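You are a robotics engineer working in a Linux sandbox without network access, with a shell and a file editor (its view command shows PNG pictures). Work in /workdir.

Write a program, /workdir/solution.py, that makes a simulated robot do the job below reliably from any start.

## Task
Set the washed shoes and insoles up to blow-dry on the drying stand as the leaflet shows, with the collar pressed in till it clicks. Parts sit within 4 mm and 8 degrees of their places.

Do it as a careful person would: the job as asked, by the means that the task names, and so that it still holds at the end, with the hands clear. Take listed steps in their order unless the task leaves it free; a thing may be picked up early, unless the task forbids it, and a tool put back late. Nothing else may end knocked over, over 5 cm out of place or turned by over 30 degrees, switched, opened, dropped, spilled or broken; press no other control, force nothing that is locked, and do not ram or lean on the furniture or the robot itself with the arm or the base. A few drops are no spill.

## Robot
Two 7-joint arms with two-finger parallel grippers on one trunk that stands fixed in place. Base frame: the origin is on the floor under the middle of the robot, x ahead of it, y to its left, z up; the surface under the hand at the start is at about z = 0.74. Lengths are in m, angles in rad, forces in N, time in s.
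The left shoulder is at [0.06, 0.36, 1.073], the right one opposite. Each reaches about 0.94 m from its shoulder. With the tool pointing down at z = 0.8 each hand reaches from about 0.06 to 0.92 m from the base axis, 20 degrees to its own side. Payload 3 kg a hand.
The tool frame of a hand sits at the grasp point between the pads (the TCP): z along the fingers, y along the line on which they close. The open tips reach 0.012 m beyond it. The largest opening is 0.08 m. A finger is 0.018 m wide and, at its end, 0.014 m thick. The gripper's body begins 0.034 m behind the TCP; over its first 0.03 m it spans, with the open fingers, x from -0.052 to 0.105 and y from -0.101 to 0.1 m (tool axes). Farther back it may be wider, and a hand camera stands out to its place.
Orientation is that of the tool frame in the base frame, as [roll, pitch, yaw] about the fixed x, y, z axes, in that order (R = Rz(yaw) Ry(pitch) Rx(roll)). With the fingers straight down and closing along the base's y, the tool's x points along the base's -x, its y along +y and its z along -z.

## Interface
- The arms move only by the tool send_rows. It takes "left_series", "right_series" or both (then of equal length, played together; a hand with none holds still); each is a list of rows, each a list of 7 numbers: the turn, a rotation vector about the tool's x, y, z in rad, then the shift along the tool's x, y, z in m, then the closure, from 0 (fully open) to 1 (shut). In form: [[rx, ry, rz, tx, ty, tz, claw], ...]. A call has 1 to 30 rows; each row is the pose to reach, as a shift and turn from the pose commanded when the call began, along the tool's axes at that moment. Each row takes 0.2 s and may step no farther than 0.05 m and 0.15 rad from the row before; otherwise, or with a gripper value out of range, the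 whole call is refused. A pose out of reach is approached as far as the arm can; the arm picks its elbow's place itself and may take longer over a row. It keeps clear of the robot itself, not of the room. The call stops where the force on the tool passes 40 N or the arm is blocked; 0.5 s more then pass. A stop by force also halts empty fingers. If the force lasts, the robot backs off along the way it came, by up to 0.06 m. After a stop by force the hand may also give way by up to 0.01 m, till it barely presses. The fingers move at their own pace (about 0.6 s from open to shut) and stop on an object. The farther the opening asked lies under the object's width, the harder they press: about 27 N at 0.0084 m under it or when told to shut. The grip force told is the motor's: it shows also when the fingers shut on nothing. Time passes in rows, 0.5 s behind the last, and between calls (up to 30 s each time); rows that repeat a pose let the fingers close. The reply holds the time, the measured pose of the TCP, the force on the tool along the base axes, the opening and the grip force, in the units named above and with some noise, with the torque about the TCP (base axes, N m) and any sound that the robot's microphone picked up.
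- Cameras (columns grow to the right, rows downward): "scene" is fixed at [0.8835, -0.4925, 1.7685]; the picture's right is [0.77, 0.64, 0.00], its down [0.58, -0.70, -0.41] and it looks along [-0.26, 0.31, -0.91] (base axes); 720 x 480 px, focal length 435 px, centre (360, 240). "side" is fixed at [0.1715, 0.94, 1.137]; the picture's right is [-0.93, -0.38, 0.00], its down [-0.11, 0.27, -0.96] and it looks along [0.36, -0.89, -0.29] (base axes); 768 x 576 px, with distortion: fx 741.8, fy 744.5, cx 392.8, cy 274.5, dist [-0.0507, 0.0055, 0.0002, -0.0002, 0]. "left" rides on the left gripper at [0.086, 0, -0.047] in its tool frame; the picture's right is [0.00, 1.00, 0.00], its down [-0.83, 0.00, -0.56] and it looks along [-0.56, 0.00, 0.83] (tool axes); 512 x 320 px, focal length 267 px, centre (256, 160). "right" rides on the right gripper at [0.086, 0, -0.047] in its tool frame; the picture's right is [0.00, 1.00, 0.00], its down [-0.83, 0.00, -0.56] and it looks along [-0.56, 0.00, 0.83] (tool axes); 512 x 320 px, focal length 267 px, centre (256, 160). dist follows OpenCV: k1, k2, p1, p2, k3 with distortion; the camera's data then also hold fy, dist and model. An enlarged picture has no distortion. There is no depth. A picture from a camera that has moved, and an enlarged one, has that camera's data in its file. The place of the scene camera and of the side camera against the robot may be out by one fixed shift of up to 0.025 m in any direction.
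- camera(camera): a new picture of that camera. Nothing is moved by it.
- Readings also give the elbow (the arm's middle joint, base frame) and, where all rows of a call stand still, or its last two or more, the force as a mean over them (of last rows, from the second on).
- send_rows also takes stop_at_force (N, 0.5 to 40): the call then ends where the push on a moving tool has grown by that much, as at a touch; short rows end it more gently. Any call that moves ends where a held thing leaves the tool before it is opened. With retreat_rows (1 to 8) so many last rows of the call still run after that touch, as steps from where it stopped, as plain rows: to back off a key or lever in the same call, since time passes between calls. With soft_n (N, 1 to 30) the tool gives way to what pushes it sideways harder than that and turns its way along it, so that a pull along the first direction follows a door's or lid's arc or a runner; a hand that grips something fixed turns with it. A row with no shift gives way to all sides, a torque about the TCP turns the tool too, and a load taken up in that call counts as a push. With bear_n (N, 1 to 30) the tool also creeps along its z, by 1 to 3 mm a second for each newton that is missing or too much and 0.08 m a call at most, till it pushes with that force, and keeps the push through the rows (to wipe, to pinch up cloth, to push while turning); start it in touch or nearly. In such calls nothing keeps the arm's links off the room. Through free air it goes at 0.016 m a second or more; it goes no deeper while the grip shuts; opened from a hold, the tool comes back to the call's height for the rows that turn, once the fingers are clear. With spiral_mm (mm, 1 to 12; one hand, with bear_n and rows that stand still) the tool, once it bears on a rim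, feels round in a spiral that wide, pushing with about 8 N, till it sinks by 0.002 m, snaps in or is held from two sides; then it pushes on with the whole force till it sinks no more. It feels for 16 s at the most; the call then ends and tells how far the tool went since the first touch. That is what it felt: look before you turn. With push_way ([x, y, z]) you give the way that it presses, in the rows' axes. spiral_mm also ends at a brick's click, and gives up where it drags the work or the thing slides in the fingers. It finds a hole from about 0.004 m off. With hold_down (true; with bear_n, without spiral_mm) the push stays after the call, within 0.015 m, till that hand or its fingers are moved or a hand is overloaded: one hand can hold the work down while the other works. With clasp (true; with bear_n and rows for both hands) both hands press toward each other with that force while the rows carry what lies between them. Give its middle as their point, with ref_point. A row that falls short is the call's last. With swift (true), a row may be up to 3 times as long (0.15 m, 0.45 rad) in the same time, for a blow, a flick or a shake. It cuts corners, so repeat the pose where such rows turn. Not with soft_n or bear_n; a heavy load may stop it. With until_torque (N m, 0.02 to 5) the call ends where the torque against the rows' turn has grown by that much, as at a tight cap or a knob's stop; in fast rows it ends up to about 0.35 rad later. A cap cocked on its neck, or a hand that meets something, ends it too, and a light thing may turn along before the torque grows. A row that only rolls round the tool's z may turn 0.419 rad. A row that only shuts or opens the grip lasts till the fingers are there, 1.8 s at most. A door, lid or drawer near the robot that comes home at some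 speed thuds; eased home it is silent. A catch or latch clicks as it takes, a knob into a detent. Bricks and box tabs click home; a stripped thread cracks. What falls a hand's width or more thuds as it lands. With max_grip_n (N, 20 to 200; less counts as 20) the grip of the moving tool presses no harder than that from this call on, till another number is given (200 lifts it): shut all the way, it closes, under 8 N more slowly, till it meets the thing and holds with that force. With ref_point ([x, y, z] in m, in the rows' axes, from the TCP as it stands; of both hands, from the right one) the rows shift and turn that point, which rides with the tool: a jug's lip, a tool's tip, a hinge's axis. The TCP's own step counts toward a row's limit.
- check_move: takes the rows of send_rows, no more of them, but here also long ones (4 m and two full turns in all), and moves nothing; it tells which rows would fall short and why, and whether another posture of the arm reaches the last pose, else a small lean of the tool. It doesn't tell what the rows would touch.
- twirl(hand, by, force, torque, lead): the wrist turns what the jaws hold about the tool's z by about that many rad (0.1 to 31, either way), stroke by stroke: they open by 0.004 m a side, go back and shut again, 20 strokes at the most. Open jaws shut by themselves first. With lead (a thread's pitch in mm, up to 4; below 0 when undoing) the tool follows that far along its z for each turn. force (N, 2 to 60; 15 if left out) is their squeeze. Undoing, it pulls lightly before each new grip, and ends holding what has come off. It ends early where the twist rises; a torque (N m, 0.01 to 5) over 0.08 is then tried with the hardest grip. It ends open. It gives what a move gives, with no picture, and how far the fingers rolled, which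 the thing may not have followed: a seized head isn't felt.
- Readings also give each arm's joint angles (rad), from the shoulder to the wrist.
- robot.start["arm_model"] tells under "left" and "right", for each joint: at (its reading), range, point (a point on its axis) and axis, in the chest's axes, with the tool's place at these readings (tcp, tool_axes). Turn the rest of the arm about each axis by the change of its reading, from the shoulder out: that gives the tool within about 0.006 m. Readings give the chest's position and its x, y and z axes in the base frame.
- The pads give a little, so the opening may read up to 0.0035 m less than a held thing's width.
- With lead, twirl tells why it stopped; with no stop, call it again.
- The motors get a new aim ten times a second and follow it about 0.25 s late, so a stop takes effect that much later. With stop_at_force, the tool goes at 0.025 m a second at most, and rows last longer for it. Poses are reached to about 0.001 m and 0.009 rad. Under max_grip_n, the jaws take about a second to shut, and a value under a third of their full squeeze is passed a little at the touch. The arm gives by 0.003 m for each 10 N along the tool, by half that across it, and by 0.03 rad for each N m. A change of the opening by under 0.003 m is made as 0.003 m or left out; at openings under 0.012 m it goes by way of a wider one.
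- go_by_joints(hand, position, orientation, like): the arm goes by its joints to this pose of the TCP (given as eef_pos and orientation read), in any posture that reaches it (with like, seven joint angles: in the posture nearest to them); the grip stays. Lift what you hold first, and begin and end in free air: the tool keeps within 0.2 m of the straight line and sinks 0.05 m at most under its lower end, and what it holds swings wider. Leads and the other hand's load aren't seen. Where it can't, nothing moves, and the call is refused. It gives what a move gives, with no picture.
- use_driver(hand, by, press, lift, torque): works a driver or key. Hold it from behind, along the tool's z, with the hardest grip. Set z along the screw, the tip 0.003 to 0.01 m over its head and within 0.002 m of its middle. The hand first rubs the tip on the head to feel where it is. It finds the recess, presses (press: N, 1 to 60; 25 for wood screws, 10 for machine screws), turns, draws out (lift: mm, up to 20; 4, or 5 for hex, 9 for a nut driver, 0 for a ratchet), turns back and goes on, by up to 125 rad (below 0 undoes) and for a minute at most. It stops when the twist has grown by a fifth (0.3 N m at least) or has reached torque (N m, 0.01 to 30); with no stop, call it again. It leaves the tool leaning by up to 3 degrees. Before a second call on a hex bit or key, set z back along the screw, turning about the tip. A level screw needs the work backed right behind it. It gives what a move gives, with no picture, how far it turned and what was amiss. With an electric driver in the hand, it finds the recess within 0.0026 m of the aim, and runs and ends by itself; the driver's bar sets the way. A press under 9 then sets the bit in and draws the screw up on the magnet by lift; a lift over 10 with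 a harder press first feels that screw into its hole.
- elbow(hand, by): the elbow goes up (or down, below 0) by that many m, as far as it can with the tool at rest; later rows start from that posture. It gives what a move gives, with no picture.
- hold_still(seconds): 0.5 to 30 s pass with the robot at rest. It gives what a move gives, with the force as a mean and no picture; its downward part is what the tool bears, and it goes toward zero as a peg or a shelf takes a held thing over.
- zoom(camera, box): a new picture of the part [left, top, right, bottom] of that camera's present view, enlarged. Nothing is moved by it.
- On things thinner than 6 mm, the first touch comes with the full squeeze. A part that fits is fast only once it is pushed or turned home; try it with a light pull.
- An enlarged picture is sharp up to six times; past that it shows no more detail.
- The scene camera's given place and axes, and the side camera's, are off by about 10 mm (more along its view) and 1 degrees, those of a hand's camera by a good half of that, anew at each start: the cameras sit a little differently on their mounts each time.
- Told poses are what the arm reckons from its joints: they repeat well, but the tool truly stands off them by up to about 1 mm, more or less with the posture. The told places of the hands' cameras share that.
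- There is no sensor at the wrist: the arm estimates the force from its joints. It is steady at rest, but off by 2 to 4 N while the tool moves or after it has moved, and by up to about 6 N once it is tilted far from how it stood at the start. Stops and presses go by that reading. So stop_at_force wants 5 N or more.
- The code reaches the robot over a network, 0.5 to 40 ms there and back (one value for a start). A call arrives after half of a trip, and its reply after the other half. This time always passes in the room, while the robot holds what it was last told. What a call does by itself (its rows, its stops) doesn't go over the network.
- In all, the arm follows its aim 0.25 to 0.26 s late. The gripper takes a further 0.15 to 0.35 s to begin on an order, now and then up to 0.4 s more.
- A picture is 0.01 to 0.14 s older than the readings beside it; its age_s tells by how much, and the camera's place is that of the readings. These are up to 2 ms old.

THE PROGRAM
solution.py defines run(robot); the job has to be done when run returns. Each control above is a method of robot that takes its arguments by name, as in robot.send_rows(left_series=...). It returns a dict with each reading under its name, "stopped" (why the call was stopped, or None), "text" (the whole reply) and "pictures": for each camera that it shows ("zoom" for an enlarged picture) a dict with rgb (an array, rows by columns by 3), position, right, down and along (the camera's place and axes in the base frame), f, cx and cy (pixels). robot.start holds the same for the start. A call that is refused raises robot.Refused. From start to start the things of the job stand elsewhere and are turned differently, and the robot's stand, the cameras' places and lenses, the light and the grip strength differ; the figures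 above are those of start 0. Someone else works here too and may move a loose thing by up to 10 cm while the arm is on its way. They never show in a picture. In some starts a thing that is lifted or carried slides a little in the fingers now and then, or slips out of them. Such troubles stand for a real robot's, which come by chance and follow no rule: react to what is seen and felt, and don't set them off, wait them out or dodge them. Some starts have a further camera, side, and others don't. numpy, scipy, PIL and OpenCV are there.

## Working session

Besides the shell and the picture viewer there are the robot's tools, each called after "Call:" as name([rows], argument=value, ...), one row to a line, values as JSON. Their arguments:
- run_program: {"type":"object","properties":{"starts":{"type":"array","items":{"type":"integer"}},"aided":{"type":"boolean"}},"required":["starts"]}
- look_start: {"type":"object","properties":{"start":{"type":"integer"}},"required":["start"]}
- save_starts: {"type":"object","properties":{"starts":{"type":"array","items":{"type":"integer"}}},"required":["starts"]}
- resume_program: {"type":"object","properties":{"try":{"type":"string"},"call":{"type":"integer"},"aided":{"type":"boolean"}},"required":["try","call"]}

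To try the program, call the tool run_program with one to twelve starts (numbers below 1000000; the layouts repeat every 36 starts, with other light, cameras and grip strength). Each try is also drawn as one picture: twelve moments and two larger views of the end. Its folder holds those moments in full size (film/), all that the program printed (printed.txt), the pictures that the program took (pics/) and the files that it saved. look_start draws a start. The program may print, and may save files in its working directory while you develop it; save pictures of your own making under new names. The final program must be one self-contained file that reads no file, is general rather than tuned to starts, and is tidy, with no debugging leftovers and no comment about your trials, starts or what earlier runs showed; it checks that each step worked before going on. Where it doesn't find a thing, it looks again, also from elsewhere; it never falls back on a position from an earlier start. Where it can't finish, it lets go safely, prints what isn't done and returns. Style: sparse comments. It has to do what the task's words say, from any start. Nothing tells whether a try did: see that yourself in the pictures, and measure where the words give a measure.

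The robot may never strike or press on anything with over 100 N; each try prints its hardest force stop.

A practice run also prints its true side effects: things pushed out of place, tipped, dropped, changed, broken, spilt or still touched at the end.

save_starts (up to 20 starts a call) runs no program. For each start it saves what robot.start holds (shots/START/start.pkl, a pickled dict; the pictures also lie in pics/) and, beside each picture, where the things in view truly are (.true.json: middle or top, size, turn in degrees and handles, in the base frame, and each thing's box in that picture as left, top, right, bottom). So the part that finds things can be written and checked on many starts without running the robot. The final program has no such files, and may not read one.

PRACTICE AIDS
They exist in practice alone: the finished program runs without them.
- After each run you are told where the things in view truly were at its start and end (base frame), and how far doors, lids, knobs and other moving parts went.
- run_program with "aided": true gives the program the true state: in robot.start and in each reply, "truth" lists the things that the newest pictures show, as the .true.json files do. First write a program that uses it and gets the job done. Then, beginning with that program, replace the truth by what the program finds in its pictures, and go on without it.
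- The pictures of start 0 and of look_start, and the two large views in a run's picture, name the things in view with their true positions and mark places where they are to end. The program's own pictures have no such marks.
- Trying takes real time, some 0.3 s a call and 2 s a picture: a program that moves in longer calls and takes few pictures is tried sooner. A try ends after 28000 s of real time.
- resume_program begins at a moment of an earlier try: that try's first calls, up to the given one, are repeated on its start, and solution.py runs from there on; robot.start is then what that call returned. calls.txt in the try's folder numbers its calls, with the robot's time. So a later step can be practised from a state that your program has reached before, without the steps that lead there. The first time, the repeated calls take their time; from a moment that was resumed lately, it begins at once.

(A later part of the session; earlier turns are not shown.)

Call:
run_program(starts=[24,25,26,27,28,29,30,31,32,33,34,35])

```text
start 24: the program ran to its end; ended at 1091 s after 749 calls; force stops 0; side effects: none; picture: runs/063_start24/film.png
truly, at the start (base frame, m): drying stand middle [0.756, -0.04, 0.761], turned -85.0 degrees; washed green shoe middle [0.463, 0.337, 0.774], turned 47.0 degrees; washed insole middle [0.819, 0.298, 0.782], turned -94.0 degrees; pipe joiner middle [0.548, 0.061, 0.771], turned 63.0 degrees; air spout middle [0.502, -0.177, 0.768], turned 155.0 degrees; washed green shoe middle [0.654, 0.266, 0.774], turned -103.0 degrees; washed insole middle [0.859, 0.295, 0.782], turned -94.0 degrees; pipe joiner middle [0.846, -0.474, 0.771], turned -97.0 degrees; air spout middle [0.85, -0.394, 0.768], turned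 -165.0 degrees; scent cartridge middle [0.709, -0.332, 0.751], turned -50.0 degrees; travel hair dryer middle [0.668, -0.527, 0.761], turned -30.0 degrees; dryer collar middle [0.587, -0.348, 0.76], turned -135.0 degrees; wooden insole holder middle [0.84, 0.297, 0.76], turned -94.0 degrees; wooden dryer holder middle [0.838, -0.29, 0.758], turned -90.0 degrees
truly, at the end (base frame, m): drying stand middle [0.756, -0.04, 0.761], turned -85.0 degrees; washed green shoe middle [0.708, 0.016, 0.786], turned -86.0 degrees; washed insole middle [0.851, 0.028, 0.784], turned -85.0 degrees; pipe joiner middle [0.805, -0.103, 0.789], turned 39.0 degrees; air spout middle [0.802, -0.064, 0.822], turned -85.0 degrees; washed green shoe middle [0.794, 0.024, 0.786], turned -85.0 degrees; washed insole middle [0.647, 0.011, 0.784], turned -85.0 degrees; pipe joiner middle [0.718, -0.111, 0.789], turned -58.0 degrees; air spout middle [0.715, -0.072, 0.822], turned -86.0 degrees; scent cartridge middle [0.768, -0.172, 0.769], turned -85.0 degrees; travel hair dryer middle [0.771, -0.216, 0.855], turned -86.0 degrees; dryer collar middle [0.767, -0.171, 0.794], turned -95.0 degrees
All parts are in place.

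start 25: the program ran to its end; ended at 798 s after 576 calls; force stops 0; side effects: none; picture: runs/063_start25/film.png
truly, at the start (base frame, m): drying stand middle [0.73, -0.003, 0.761], turned -90.0 degrees; washed green shoe middle [0.476, 0.282, 0.774], turned 80.0 degrees; washed insole middle [0.825, 0.291, 0.782], turned -94.0 degrees; pipe joiner middle [0.672, -0.276, 0.771], turned -68.0 degrees; air spout middle [0.515, 0.014, 0.768], turned -72.0 degrees; washed green shoe middle [0.693, 0.325, 0.774], turned 87.0 degrees; washed insole middle [0.865, 0.288, 0.782], turned -94.0 degrees; pipe joiner middle [0.574, -0.102, 0.771], turned 74.0 degrees; air spout middle [0.58, -0.217, 0.768], turned 177.0 degrees; scent cartridge middle [0.557, -0.437, 0.751], turned -175.0 degrees; travel hair dryer middle [0.887, -0.355, 0.761], turned 57.0 degrees; dryer collar middle [0.733, -0.404, 0.76], turned -15.0 degrees; wooden dryer holder middle [0.862, -0.279, 0.758], turned -100.0 degrees; wooden insole holder middle [0.847, 0.289, 0.76], turned -94.0 degrees
truly, at the end (base frame, m): drying stand middle [0.73, -0.003, 0.761], turned -90.0 degrees; washed green shoe middle [0.774, 0.058, 0.786], turned -89.0 degrees; washed insole middle [0.831, 0.057, 0.784], turned -89.0 degrees; pipe joiner middle [0.775, -0.07, 0.789], turned -60.0 degrees; air spout middle [0.688, -0.031, 0.822], turned -92.0 degrees; washed green shoe middle [0.687, 0.056, 0.786], turned -90.0 degrees; washed insole middle [0.626, 0.056, 0.784], turned -90.0 degrees; pipe joiner middle [0.687, -0.07, 0.789], turned 84.0 degrees; air spout middle [0.774, -0.031, 0.822], turned -88.0 degrees; scent cartridge middle [0.731, -0.136, 0.769], turned -90.0 degrees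; travel hair dryer middle [0.732, -0.179, 0.855], turned -89.0 degrees; dryer collar middle [0.731, -0.135, 0.794], turned 26.0 degrees
All parts are in place.

start 26: the program ran to its end; ended at 1080 s after 826 calls; force stops 0; side effects: none; picture: runs/063_start26/film.png
truly, at the start (base frame, m): drying stand middle [0.521, 0.123, 0.761], turned 168.0 degrees; washed green shoe middle [0.462, 0.416, 0.774], turned 171.0 degrees; washed insole middle [0.732, 0.389, 0.782], turned -88.0 degrees; pipe joiner middle [0.506, -0.175, 0.771], turned -105.0 degrees; air spout middle [0.634, -0.112, 0.768], turned -90.0 degrees; washed green shoe middle [0.632, 0.452, 0.774], turned -96.0 degrees; washed insole middle [0.772, 0.391, 0.782], turned -88.0 degrees; pipe joiner middle [0.574, -0.206, 0.771], turned 71.0 degrees; air spout middle [0.744, 0.007, 0.768], turned 87.0 degrees; scent cartridge middle [0.556, -0.094, 0.751], turned -178.0 degrees; travel hair dryer middle [0.898, -0.142, 0.761], turned 47.0 degrees; dryer collar middle [0.703, -0.293, 0.76], turned 29.0 degrees; wooden dryer holder middle [0.723, -0.13, 0.758], turned -90.0 degrees; wooden insole holder middle [0.754, 0.39, 0.76], turned -88.0 degrees
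truly, at the end (base frame, m): drying stand middle [0.522, 0.123, 0.761], turned 168.0 degrees; washed green shoe middle [0.57, 0.067, 0.786], turned 168.0 degrees; washed insole middle [0.559, 0.009, 0.784], turned 168.0 degrees; pipe joiner middle [0.465, 0.18, 0.789], turned -68.0 degrees; air spout middle [0.486, 0.086, 0.822], turned 168.0 degrees; washed green shoe middle [0.589, 0.155, 0.786], turned 168.0 degrees; washed insole middle [0.603, 0.211, 0.784], turned 168.0 degrees; pipe joiner middle [0.447, 0.094, 0.789], turned 89.0 degrees; air spout middle [0.504, 0.172, 0.822], turned 168.0 degrees; scent cartridge middle [0.391, 0.15, 0.769], turned 168.0 degrees; travel hair dryer middle [0.349, 0.161, 0.855], turned 167.0 degrees; dryer collar middle [0.392, 0.15, 0.794], turned 54.0 degrees
All parts are in place.

start 27: the program ran to its end; ended at 1005 s after 792 calls; force stops 0; side effects: none; picture: runs/063_start27/film.png
truly, at the start (base frame, m): drying stand middle [0.673, 0.11, 0.761], turned -90.0 degrees; washed green shoe middle [0.407, 0.336, 0.774], turned 41.0 degrees; washed insole middle [0.766, 0.415, 0.782], turned -90.0 degrees; pipe joiner middle [0.889, -0.098, 0.771], turned 47.0 degrees; air spout middle [0.451, 0.029, 0.768], turned 29.0 degrees; washed green shoe middle [0.616, 0.426, 0.774], turned -99.0 degrees; washed insole middle [0.806, 0.415, 0.782], turned -90.0 degrees; pipe joiner middle [0.459, 0.125, 0.771], turned 4.0 degrees; air spout middle [0.644, -0.138, 0.768], turned 74.0 degrees; scent cartridge middle [0.627, -0.361, 0.751], turned -120.0 degrees; travel hair dryer middle [0.796, -0.366, 0.762], turned -58.0 degrees; dryer collar middle [0.489, -0.227, 0.76], turned -31.0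 degrees; wooden dryer holder middle [0.788, -0.14, 0.758], turned -90.0 degrees; wooden insole holder middle [0.788, 0.415, 0.76], turned -90.0 degrees
truly, at the end (base frame, m): drying stand middle [0.673, 0.11, 0.761], turned -90.0 degrees; washed green shoe middle [0.629, 0.169, 0.786], turned -90.0 degrees; washed insole middle [0.569, 0.17, 0.784], turned -90.0 degrees; pipe joiner middle [0.629, 0.043, 0.789], turned -1.0 degrees; air spout middle [0.717, 0.082, 0.822], turned -90.0 degrees; washed green shoe middle [0.718, 0.17, 0.786], turned -90.0 degrees; washed insole middle [0.777, 0.171, 0.784], turned -90.0 degrees; pipe joiner middle [0.717, 0.043, 0.789], turned -20.0 degrees; air spout middle [0.63, 0.082, 0.822], turned -91.0 degrees; scent cartridge middle [0.673, -0.022, 0.769], turned -90.0 degrees; travel hair dryer middle [0.673, -0.066, 0.855], turned -91.0 degrees; dryer collar middle [0.673, -0.022, 0.794], turned -14.0 degrees
All parts are in place.

start 28: the program ran to its end; ended at 1117 s after 858 calls; force stops 0; side effects: none; picture: runs/063_start28/film.png
truly, at the start (base frame, m): drying stand middle [0.701, 0.172, 0.761], turned 179.0 degrees; washed green shoe middle [0.549, 0.407, 0.774], turned 6.0 degrees; washed insole middle [0.823, 0.413, 0.782], turned -92.0 degrees; pipe joiner middle [0.549, -0.154, 0.771], turned -29.0 degrees; air spout middle [0.702, -0.045, 0.768], turned -112.0 degrees; washed green shoe middle [0.74, 0.451, 0.774], turned -92.0 degrees; washed insole middle [0.863, 0.411, 0.782], turned -92.0 degrees; pipe joiner middle [0.798, -0.038, 0.771], turned 132.0 degrees; air spout middle [0.458, -0.027, 0.768], turned -88.0 degrees; scent cartridge middle [0.629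, -0.195, 0.751], turned -48.0 degrees; travel hair dryer middle [0.848, -0.182, 0.817], turned -78.0 degrees; dryer collar middle [0.678, -0.319, 0.76], turned -166.0 degrees; wooden dryer holder middle [0.839, -0.138, 0.758], turned -78.0 degrees
truly, at the end (base frame, m): drying stand middle [0.701, 0.172, 0.761], turned 179.0 degrees; washed green shoe middle [0.762, 0.215, 0.786], turned 179.0 degrees; washed insole middle [0.763, 0.275, 0.784], turned 179.0 degrees; pipe joiner middle [0.635, 0.217, 0.789], turned -12.0 degrees; air spout middle [0.673, 0.129, 0.822], turned 179.0 degrees; washed green shoe middle [0.761, 0.127, 0.786], turned 179.0 degrees; washed insole middle [0.761, 0.067, 0.784], turned 179.0 degrees; pipe joiner middle [0.633, 0.129, 0.789], turned 102.0 degrees; air spout middle [0.674, 0.216, 0.822], turned 180.0 degrees; scent cartridge middle [0.57, 0.174, 0.769], turned -1.0 degrees; travel hair dryer middle [0.525, 0.174, 0.855], turned 179.0 degrees; dryer collar middle [0.569, 0.174, 0.794], turned 166.0 degrees
All parts are in place.

start 29: the program ran to its end; ended at 963 s after 662 calls; force stops 0; side effects: none; picture: runs/063_start29/film.png
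truly, at the start (base frame, m): drying stand middle [0.571, 0.066, 0.761], turned 177.0 degrees; washed green shoe middle [0.505, 0.423, 0.774], turned 141.0 degrees; washed insole middle [0.764, 0.306, 0.782], turned -90.0 degrees; pipe joiner middle [0.539, -0.334, 0.771], turned 58.0 degrees; air spout middle [0.764, -0.153, 0.768], turned -171.0 degrees; washed green shoe middle [0.664, 0.362, 0.774], turned -80.0 degrees; washed insole middle [0.804, 0.306, 0.782], turned -90.0 degrees; pipe joiner middle [0.627, -0.123, 0.771], turned 74.0 degrees; air spout middle [0.454, -0.149, 0.768], turned 8.0 degrees; scent cartridge middle [0.601, -0.189, 0.751], turned 155.0 degrees; travel hair dryer middle [0.823, -0.343, 0.761], turned 57.0 degrees; dryer collar middle [0.667, -0.369, 0.76], turned -106.0 degrees; wooden dryer holder middle [0.788, -0.24, 0.758], turned -90.0 degrees; wooden insole holder middle [0.786, 0.306, 0.76], turned -90.0 degrees; leaflet middle [0.938, 0.084, 0.873], turned -89.0 degrees
truly, at the end (base frame, m): drying stand middle [0.571, 0.066, 0.761], turned 177.0 degrees; washed green shoe middle [0.626, 0.019, 0.786], turned 177.0 degrees; washed insole middle [0.626, -0.041, 0.784], turned 177.0 degrees; pipe joiner middle [0.501, 0.025, 0.789], turned -17.0 degrees; air spout middle [0.541, 0.025, 0.822], turned 179.0 degrees; washed green shoe middle [0.634, 0.106, 0.786], turned 177.0 degrees; washed insole middle [0.637, 0.166, 0.784], turned 177.0 degrees; pipe joiner middle [0.506, 0.113, 0.789], turned 90.0 degrees; air spout middle [0.545, 0.112, 0.822], turned 177.0 degrees; scent cartridge middle [0.439, 0.074, 0.769], turned 177.0 degrees; travel hair dryer middle [0.395, 0.076, 0.855], turned 177.0 degrees; dryer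 collar middle [0.439, 0.073, 0.794], turned -57.0 degrees
All parts are in place.

start 30: the program ran to its end; ended at 219 s after 125 calls; force stops 0; side effects: none; picture: runs/063_start30/film.png
truly, at the start (base frame, m): drying stand middle [0.662, -0.09, 0.761], turned -93.0 degrees; washed green shoe middle [0.386, 0.125, 0.774], turned -154.0 degrees; washed insole middle [0.729, 0.241, 0.782], turned -85.0 degrees; pipe joiner middle [0.928, -0.293, 0.771], turned -167.0 degrees; air spout middle [0.505, -0.511, 0.768], turned 129.0 degrees; washed green shoe middle [0.637, 0.218, 0.774], turned -85.0 degrees; washed insole middle [0.769, 0.244, 0.782], turned -85.0 degrees; pipe joiner middle [0.442, -0.246, 0.771], turned -148.0 degrees; air spout middle [0.412, -0.144, 0.768], turned -1.0 degrees; scent cartridge middle [0.586, -0.357, 0.751], turned 10.0 degrees; travel hair dryer middle [0.718, -0.382, 0.817], turned -89.0 degrees; dryer collar middle [0.507, -0.344, 0.76], turned -177.0 degrees; wooden insole holder middle [0.751, 0.243, 0.76], turned -85.0 degrees; leaflet middle [0.93, -0.042, 0.873], turned -89.0 degrees; wooden dryer holder middle [0.717, -0.337, 0.758], turned -89.0 degrees
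truly, at the end (base frame, m): drying stand middle [0.662, -0.09, 0.761], turned -93.0 degrees; washed green shoe middle [0.386, 0.125, 0.774], turned -154.0 degrees; washed insole middle [0.729, 0.241, 0.782], turned -85.0 degrees; air spout middle [0.505, -0.511, 0.768], turned 129.0 degrees; washed green shoe middle [0.637, 0.218, 0.774], turned -85.0 degrees; washed insole middle [0.769, 0.244, 0.782], turned -85.0 degrees; pipe joiner middle [0.442, -0.246, 0.771], turned -148.0 degrees; air spout middle [0.412, -0.144, 0.768], turned -1.0 degrees; scent cartridge middle [0.586, -0.357, 0.751], turned 10.0 degrees; travel hair dryer middle [0.718, -0.382, 0.817], turned -89.0 degrees; dryer collar middle [0.507, -0.344, 0.76], turned -177.0 degrees; wooden dryer holder middle [0.717, -0.337, 0.758], turned -89.0 degrees
Cannot go on: the dryer holder cannot be found
Not in place: shoe, shoe, insole, insole, joiner, joiner, spout, spout, cartridge, collar, dryer

start 31: the program ran to its end; ended at 1069 s after 817 calls; force stops 0; side effects: none; picture: runs/063_start31/film.png
truly, at the start (base frame, m): drying stand middle [0.651, 0.057, 0.761], turned -97.0 degrees; washed green shoe middle [0.383, 0.369, 0.774], turned 133.0 degrees; washed insole middle [0.722, 0.382, 0.782], turned -89.0 degrees; pipe joiner middle [0.515, -0.23, 0.771], turned -33.0 degrees; air spout middle [0.609, -0.25, 0.768], turned 85.0 degrees; washed green shoe middle [0.577, 0.351, 0.774], turned -94.0 degrees; washed insole middle [0.762, 0.383, 0.782], turned -89.0 degrees; pipe joiner middle [0.517, -0.447, 0.771], turned 68.0 degrees; air spout middle [0.411, -0.18, 0.768], turned -73.0 degrees; scent cartridge middle [0.389, -0.064, 0.751], turned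 -52.0 degrees; travel hair dryer middle [0.721, -0.332, 0.761], turned 72.0 degrees; dryer collar middle [0.478, -0.327, 0.76], turned -155.0 degrees; wooden insole holder middle [0.743, 0.382, 0.76], turned -89.0 degrees; wooden dryer holder middle [0.738, -0.19, 0.758], turned -90.0 degrees
truly, at the end (base frame, m): drying stand middle [0.651, 0.057, 0.761], turned -97.0 degrees; washed green shoe middle [0.615, 0.121, 0.786], turned -97.0 degrees; washed insole middle [0.555, 0.128, 0.784], turned -97.0 degrees; pipe joiner middle [0.687, -0.015, 0.789], turned -24.0 degrees; air spout middle [0.604, 0.035, 0.822], turned -97.0 degrees; washed green shoe middle [0.701, 0.111, 0.786], turned -96.0 degrees; washed insole middle [0.761, 0.105, 0.784], turned -97.0 degrees; pipe joiner middle [0.599, -0.004, 0.789], turned 117.0 degrees; air spout middle [0.69, 0.024, 0.822], turned -95.0 degrees; scent cartridge middle [0.634, -0.075, 0.769], turned -97.0 degrees; travel hair dryer middle [0.628, -0.118, 0.855], turned -98.0 degrees; dryer collar middle [0.635, -0.074, 0.794], turned -180.0 degrees
All parts are in place.

start 32: the program ran to its end; ended at 944 s after 712 calls; force stops 0; side effects: none; picture: runs/063_start32/film.png
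truly, at the start (base frame, m): drying stand middle [0.619, 0.052, 0.761], turned -86.0 degrees; washed green shoe middle [0.446, 0.335, 0.774], turned -7.0 degrees; washed insole middle [0.718, 0.354, 0.782], turned -88.0 degrees; pipe joiner middle [0.412, -0.001, 0.771], turned 165.0 degrees; air spout middle [0.635, -0.204, 0.768], turned -78.0 degrees; washed green shoe middle [0.632, 0.404, 0.774], turned -106.0 degrees; washed insole middle [0.758, 0.355, 0.782], turned -88.0 degrees; pipe joiner middle [0.517, -0.18, 0.771], turned 51.0 degrees; air spout middle [0.36, -0.282, 0.768], turned 29.0 degrees; scent cartridge middle [0.487, -0.292, 0.751], turned -52.0 degrees; travel hair dryer middle [0.826, -0.262, 0.762], turned -134.0 degrees; dryer collar middle [0.573, -0.312, 0.76], turned -133.0 degrees; wooden dryer holder middle [0.738, -0.19, 0.758], turned -90.0 degrees; wooden insole holder middle [0.739, 0.354, 0.76], turned -88.0 degrees; leaflet middle [0.902, 0.147, 0.873], turned -88.0 degrees
truly, at the end (base frame, m): drying stand middle [0.62, 0.052, 0.761], turned -86.0 degrees; washed green shoe middle [0.659, 0.113, 0.786], turned -86.0 degrees; washed insole middle [0.719, 0.119, 0.784], turned -86.0 degrees; pipe joiner middle [0.58, -0.018, 0.789], turned 150.0 degrees; air spout middle [0.665, 0.027, 0.822], turned -86.0 degrees; washed green shoe middle [0.572, 0.109, 0.786], turned -86.0 degrees; washed insole middle [0.512, 0.105, 0.784], turned -86.0 degrees; pipe joiner middle [0.668, -0.012, 0.789], turned 61.0 degrees; air spout middle [0.576, 0.021, 0.822], turned -84.0 degrees; scent cartridge middle [0.629, -0.081, 0.769], turned -86.0 degrees; travel hair dryer middle [0.632, -0.124, 0.855], turned -86.0 degrees; dryer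 collar middle [0.628, -0.08, 0.794], turned -108.0 degrees
All parts are in place.

start 33: the program ran to its end; ended at 1133 s after 823 calls; force stops 0; side effects: none; picture: runs/063_start33/film.png
truly, at the start (base frame, m): drying stand middle [0.634, 0.011, 0.761], turned -97.0 degrees; washed green shoe middle [0.337, 0.288, 0.774], turned 60.0 degrees; washed insole middle [0.687, 0.315, 0.782], turned -88.0 degrees; pipe joiner middle [0.602, -0.353, 0.771], turned -27.0 degrees; air spout middle [0.579, -0.254, 0.768], turned 127.0 degrees; washed green shoe middle [0.552, 0.332, 0.774], turned 72.0 degrees; washed insole middle [0.727, 0.316, 0.782], turned -88.0 degrees; pipe joiner middle [0.439, -0.216, 0.771], turned -176.0 degrees; air spout middle [0.615, -0.447, 0.768], turned -93.0 degrees; scent cartridge middle [0.399, -0.141, 0.751], turned 59.0 degrees; travel hair dryer middle [0.792, -0.409, 0.761], turned 67.0 degrees; dryer collar middle [0.491, -0.424, 0.76], turned -63.0 degrees; wooden dryer holder middle [0.738, -0.24, 0.758], turned -90.0 degrees; wooden insole holder middle [0.709, 0.315, 0.76], turned -88.0 degrees; leaflet middle [0.909, 0.053, 0.873], turned -95.0 degrees
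truly, at the end (base frame, m): drying stand middle [0.634, 0.011, 0.761], turned -97.0 degrees; washed green shoe middle [0.598, 0.075, 0.786], turned -97.0 degrees; washed insole middle [0.538, 0.082, 0.784], turned -97.0 degrees; pipe joiner middle [0.67, -0.061, 0.789], turned -10.0 degrees; air spout middle [0.588, -0.012, 0.822], turned -98.0 degrees; washed green shoe middle [0.685, 0.066, 0.786], turned -97.0 degrees; washed insole middle [0.745, 0.06, 0.784], turned -97.0 degrees; pipe joiner middle [0.583, -0.05, 0.789], turned -169.0 degrees; air spout middle [0.675, -0.022, 0.823], turned -97.0 degrees; scent cartridge middle [0.618, -0.12, 0.769], turned 83.0 degrees; travel hair dryer middle [0.612, -0.164, 0.855], turned -98.0 degrees; dryer collar middle [0.619, -0.12, 0.794], turned -30.0 degrees
Not in place: dryer

start 34: the program ran to its end; ended at 1220 s after 963 calls; force stops 0; side effects: none; picture: runs/063_start34/film.png
truly, at the start (base frame, m): drying stand middle [0.721, 0.106, 0.761], turned -93.0 degrees; washed green shoe middle [0.474, 0.34, 0.774], turned 50.0 degrees; washed insole middle [0.899, 0.422, 0.782], turned -87.0 degrees; pipe joiner middle [0.458, -0.098, 0.771], turned 98.0 degrees; air spout middle [0.648, -0.163, 0.768], turned -112.0 degrees; washed green shoe middle [0.749, 0.428, 0.774], turned -61.0 degrees; washed insole middle [0.939, 0.424, 0.782], turned -87.0 degrees; pipe joiner middle [0.556, -0.065, 0.771], turned -135.0 degrees; air spout middle [0.74, -0.169, 0.768], turned -117.0 degrees; scent cartridge middle [0.436, -0.23, 0.751], turned 1.0 degrees; travel hair dryer middle [0.844, -0.235, 0.817], turned -95.0 degrees; dryer collar middle [0.72, -0.28, 0.76], turned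 90.0 degrees; wooden dryer holder middle [0.848, -0.19, 0.758], turned -95.0 degrees
truly, at the end (base frame, m): drying stand middle [0.721, 0.106, 0.761], turned -93.0 degrees; washed green shoe middle [0.68, 0.167, 0.786], turned -92.0 degrees; washed insole middle [0.825, 0.16, 0.784], turned -93.0 degrees; pipe joiner middle [0.762, 0.037, 0.789], turned 143.0 degrees; air spout middle [0.764, 0.076, 0.822], turned -93.0 degrees; washed green shoe middle [0.767, 0.164, 0.786], turned -93.0 degrees; washed insole middle [0.62, 0.171, 0.784], turned -93.0 degrees; pipe joiner middle [0.674, 0.041, 0.789], turned -137.0 degrees; air spout middle [0.676, 0.08, 0.822], turned -93.0 degrees; scent cartridge middle [0.714, -0.027, 0.769], turned 87.0 degrees; travel hair dryer middle [0.713, -0.071, 0.855], turned -92.0 degrees; dryer collar middle [0.715, -0.026, 0.794], turned 114.0 degrees
All parts are in place.

start 35: the program ran to its end; ended at 1154 s after 824 calls; force stops 0; side effects: none; picture: runs/063_start35/film.png
truly, at the start (base frame, m): drying stand middle [0.717, -0.037, 0.761], turned -90.0 degrees; washed green shoe middle [0.45, 0.243, 0.774], turned 116.0 degrees; washed insole middle [0.776, 0.276, 0.782], turned -86.0 degrees; pipe joiner middle [0.467, 0.009, 0.771], turned -171.0 degrees; air spout middle [0.633, -0.296, 0.768], turned 127.0 degrees; washed green shoe middle [0.652, 0.301, 0.774], turned -82.0 degrees; washed insole middle [0.816, 0.279, 0.782], turned -86.0 degrees; pipe joiner middle [0.508, -0.243, 0.771], turned 110.0 degrees; air spout middle [0.416, -0.254, 0.768], turned 86.0 degrees; scent cartridge middle [0.519, -0.501, 0.751], turned 180.0 degrees; travel hair dryer middle [0.809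, -0.435, 0.761], turned 93.0 degrees; dryer collar middle [0.621, -0.475, 0.76], turned -163.0 degrees; wooden dryer holder middle [0.788, -0.29, 0.758], turned -90.0 degrees; wooden insole holder middle [0.798, 0.278, 0.76], turned -86.0 degrees
truly, at the end (base frame, m): drying stand middle [0.717, -0.037, 0.761], turned -90.0 degrees; washed green shoe middle [0.674, 0.024, 0.786], turned -90.0 degrees; washed insole middle [0.614, 0.024, 0.784], turned -90.0 degrees; pipe joiner middle [0.674, -0.104, 0.789], turned -170.0 degrees; air spout middle [0.762, -0.065, 0.822], turned -91.0 degrees; washed green shoe middle [0.761, 0.022, 0.786], turned -90.0 degrees; washed insole middle [0.817, 0.023, 0.784], turned -90.0 degrees; pipe joiner middle [0.762, -0.104, 0.789], turned 108.0 degrees; air spout middle [0.674, -0.065, 0.822], turned -91.0 degrees; scent cartridge middle [0.717, -0.169, 0.769], turned -90.0 degrees; travel hair dryer middle [0.718, -0.214, 0.855], turned -89.0 degrees; dryer collar middle [0.718, -0.169, 0.794], turned -117.0 degrees
All parts are in place.
```

```bash
cd /workdir; ls; ls runs | tail -15; cat build.sh; wc -l src/*
```

```text
bak
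base.py
build.sh
exp1.py
pics
py
runs
shots
solution.py
src
start0
tmp
tools
062_start151
062_start152
062_start153
063_start24
063_start25
063_start26
063_start27
063_start28
063_start29
063_start30
063_start31
063_start32
063_start33
063_start34
063_start35
#!/bin/bash
cd /workdir
if [ "$1" = final ]; then cat src/[a-y]_*.py | grep -vE "^ +log\(" > solution.py; else cat src/[a-z]_*.py > solution.py; [ -n "$1" ] && echo "FUMBLE += '$1'.split(',')" >> solution.py; fi
python3 -c "import solution"
   302 src/a_geometry.py
   199 src/b_arm.py
   173 src/c_vision.py
   171 src/d_things.py
   228 src/e_find.py
   339 src/f_plan.py
   859 src/g_job.py
   163 src/z_dev.py
  2434 total
```

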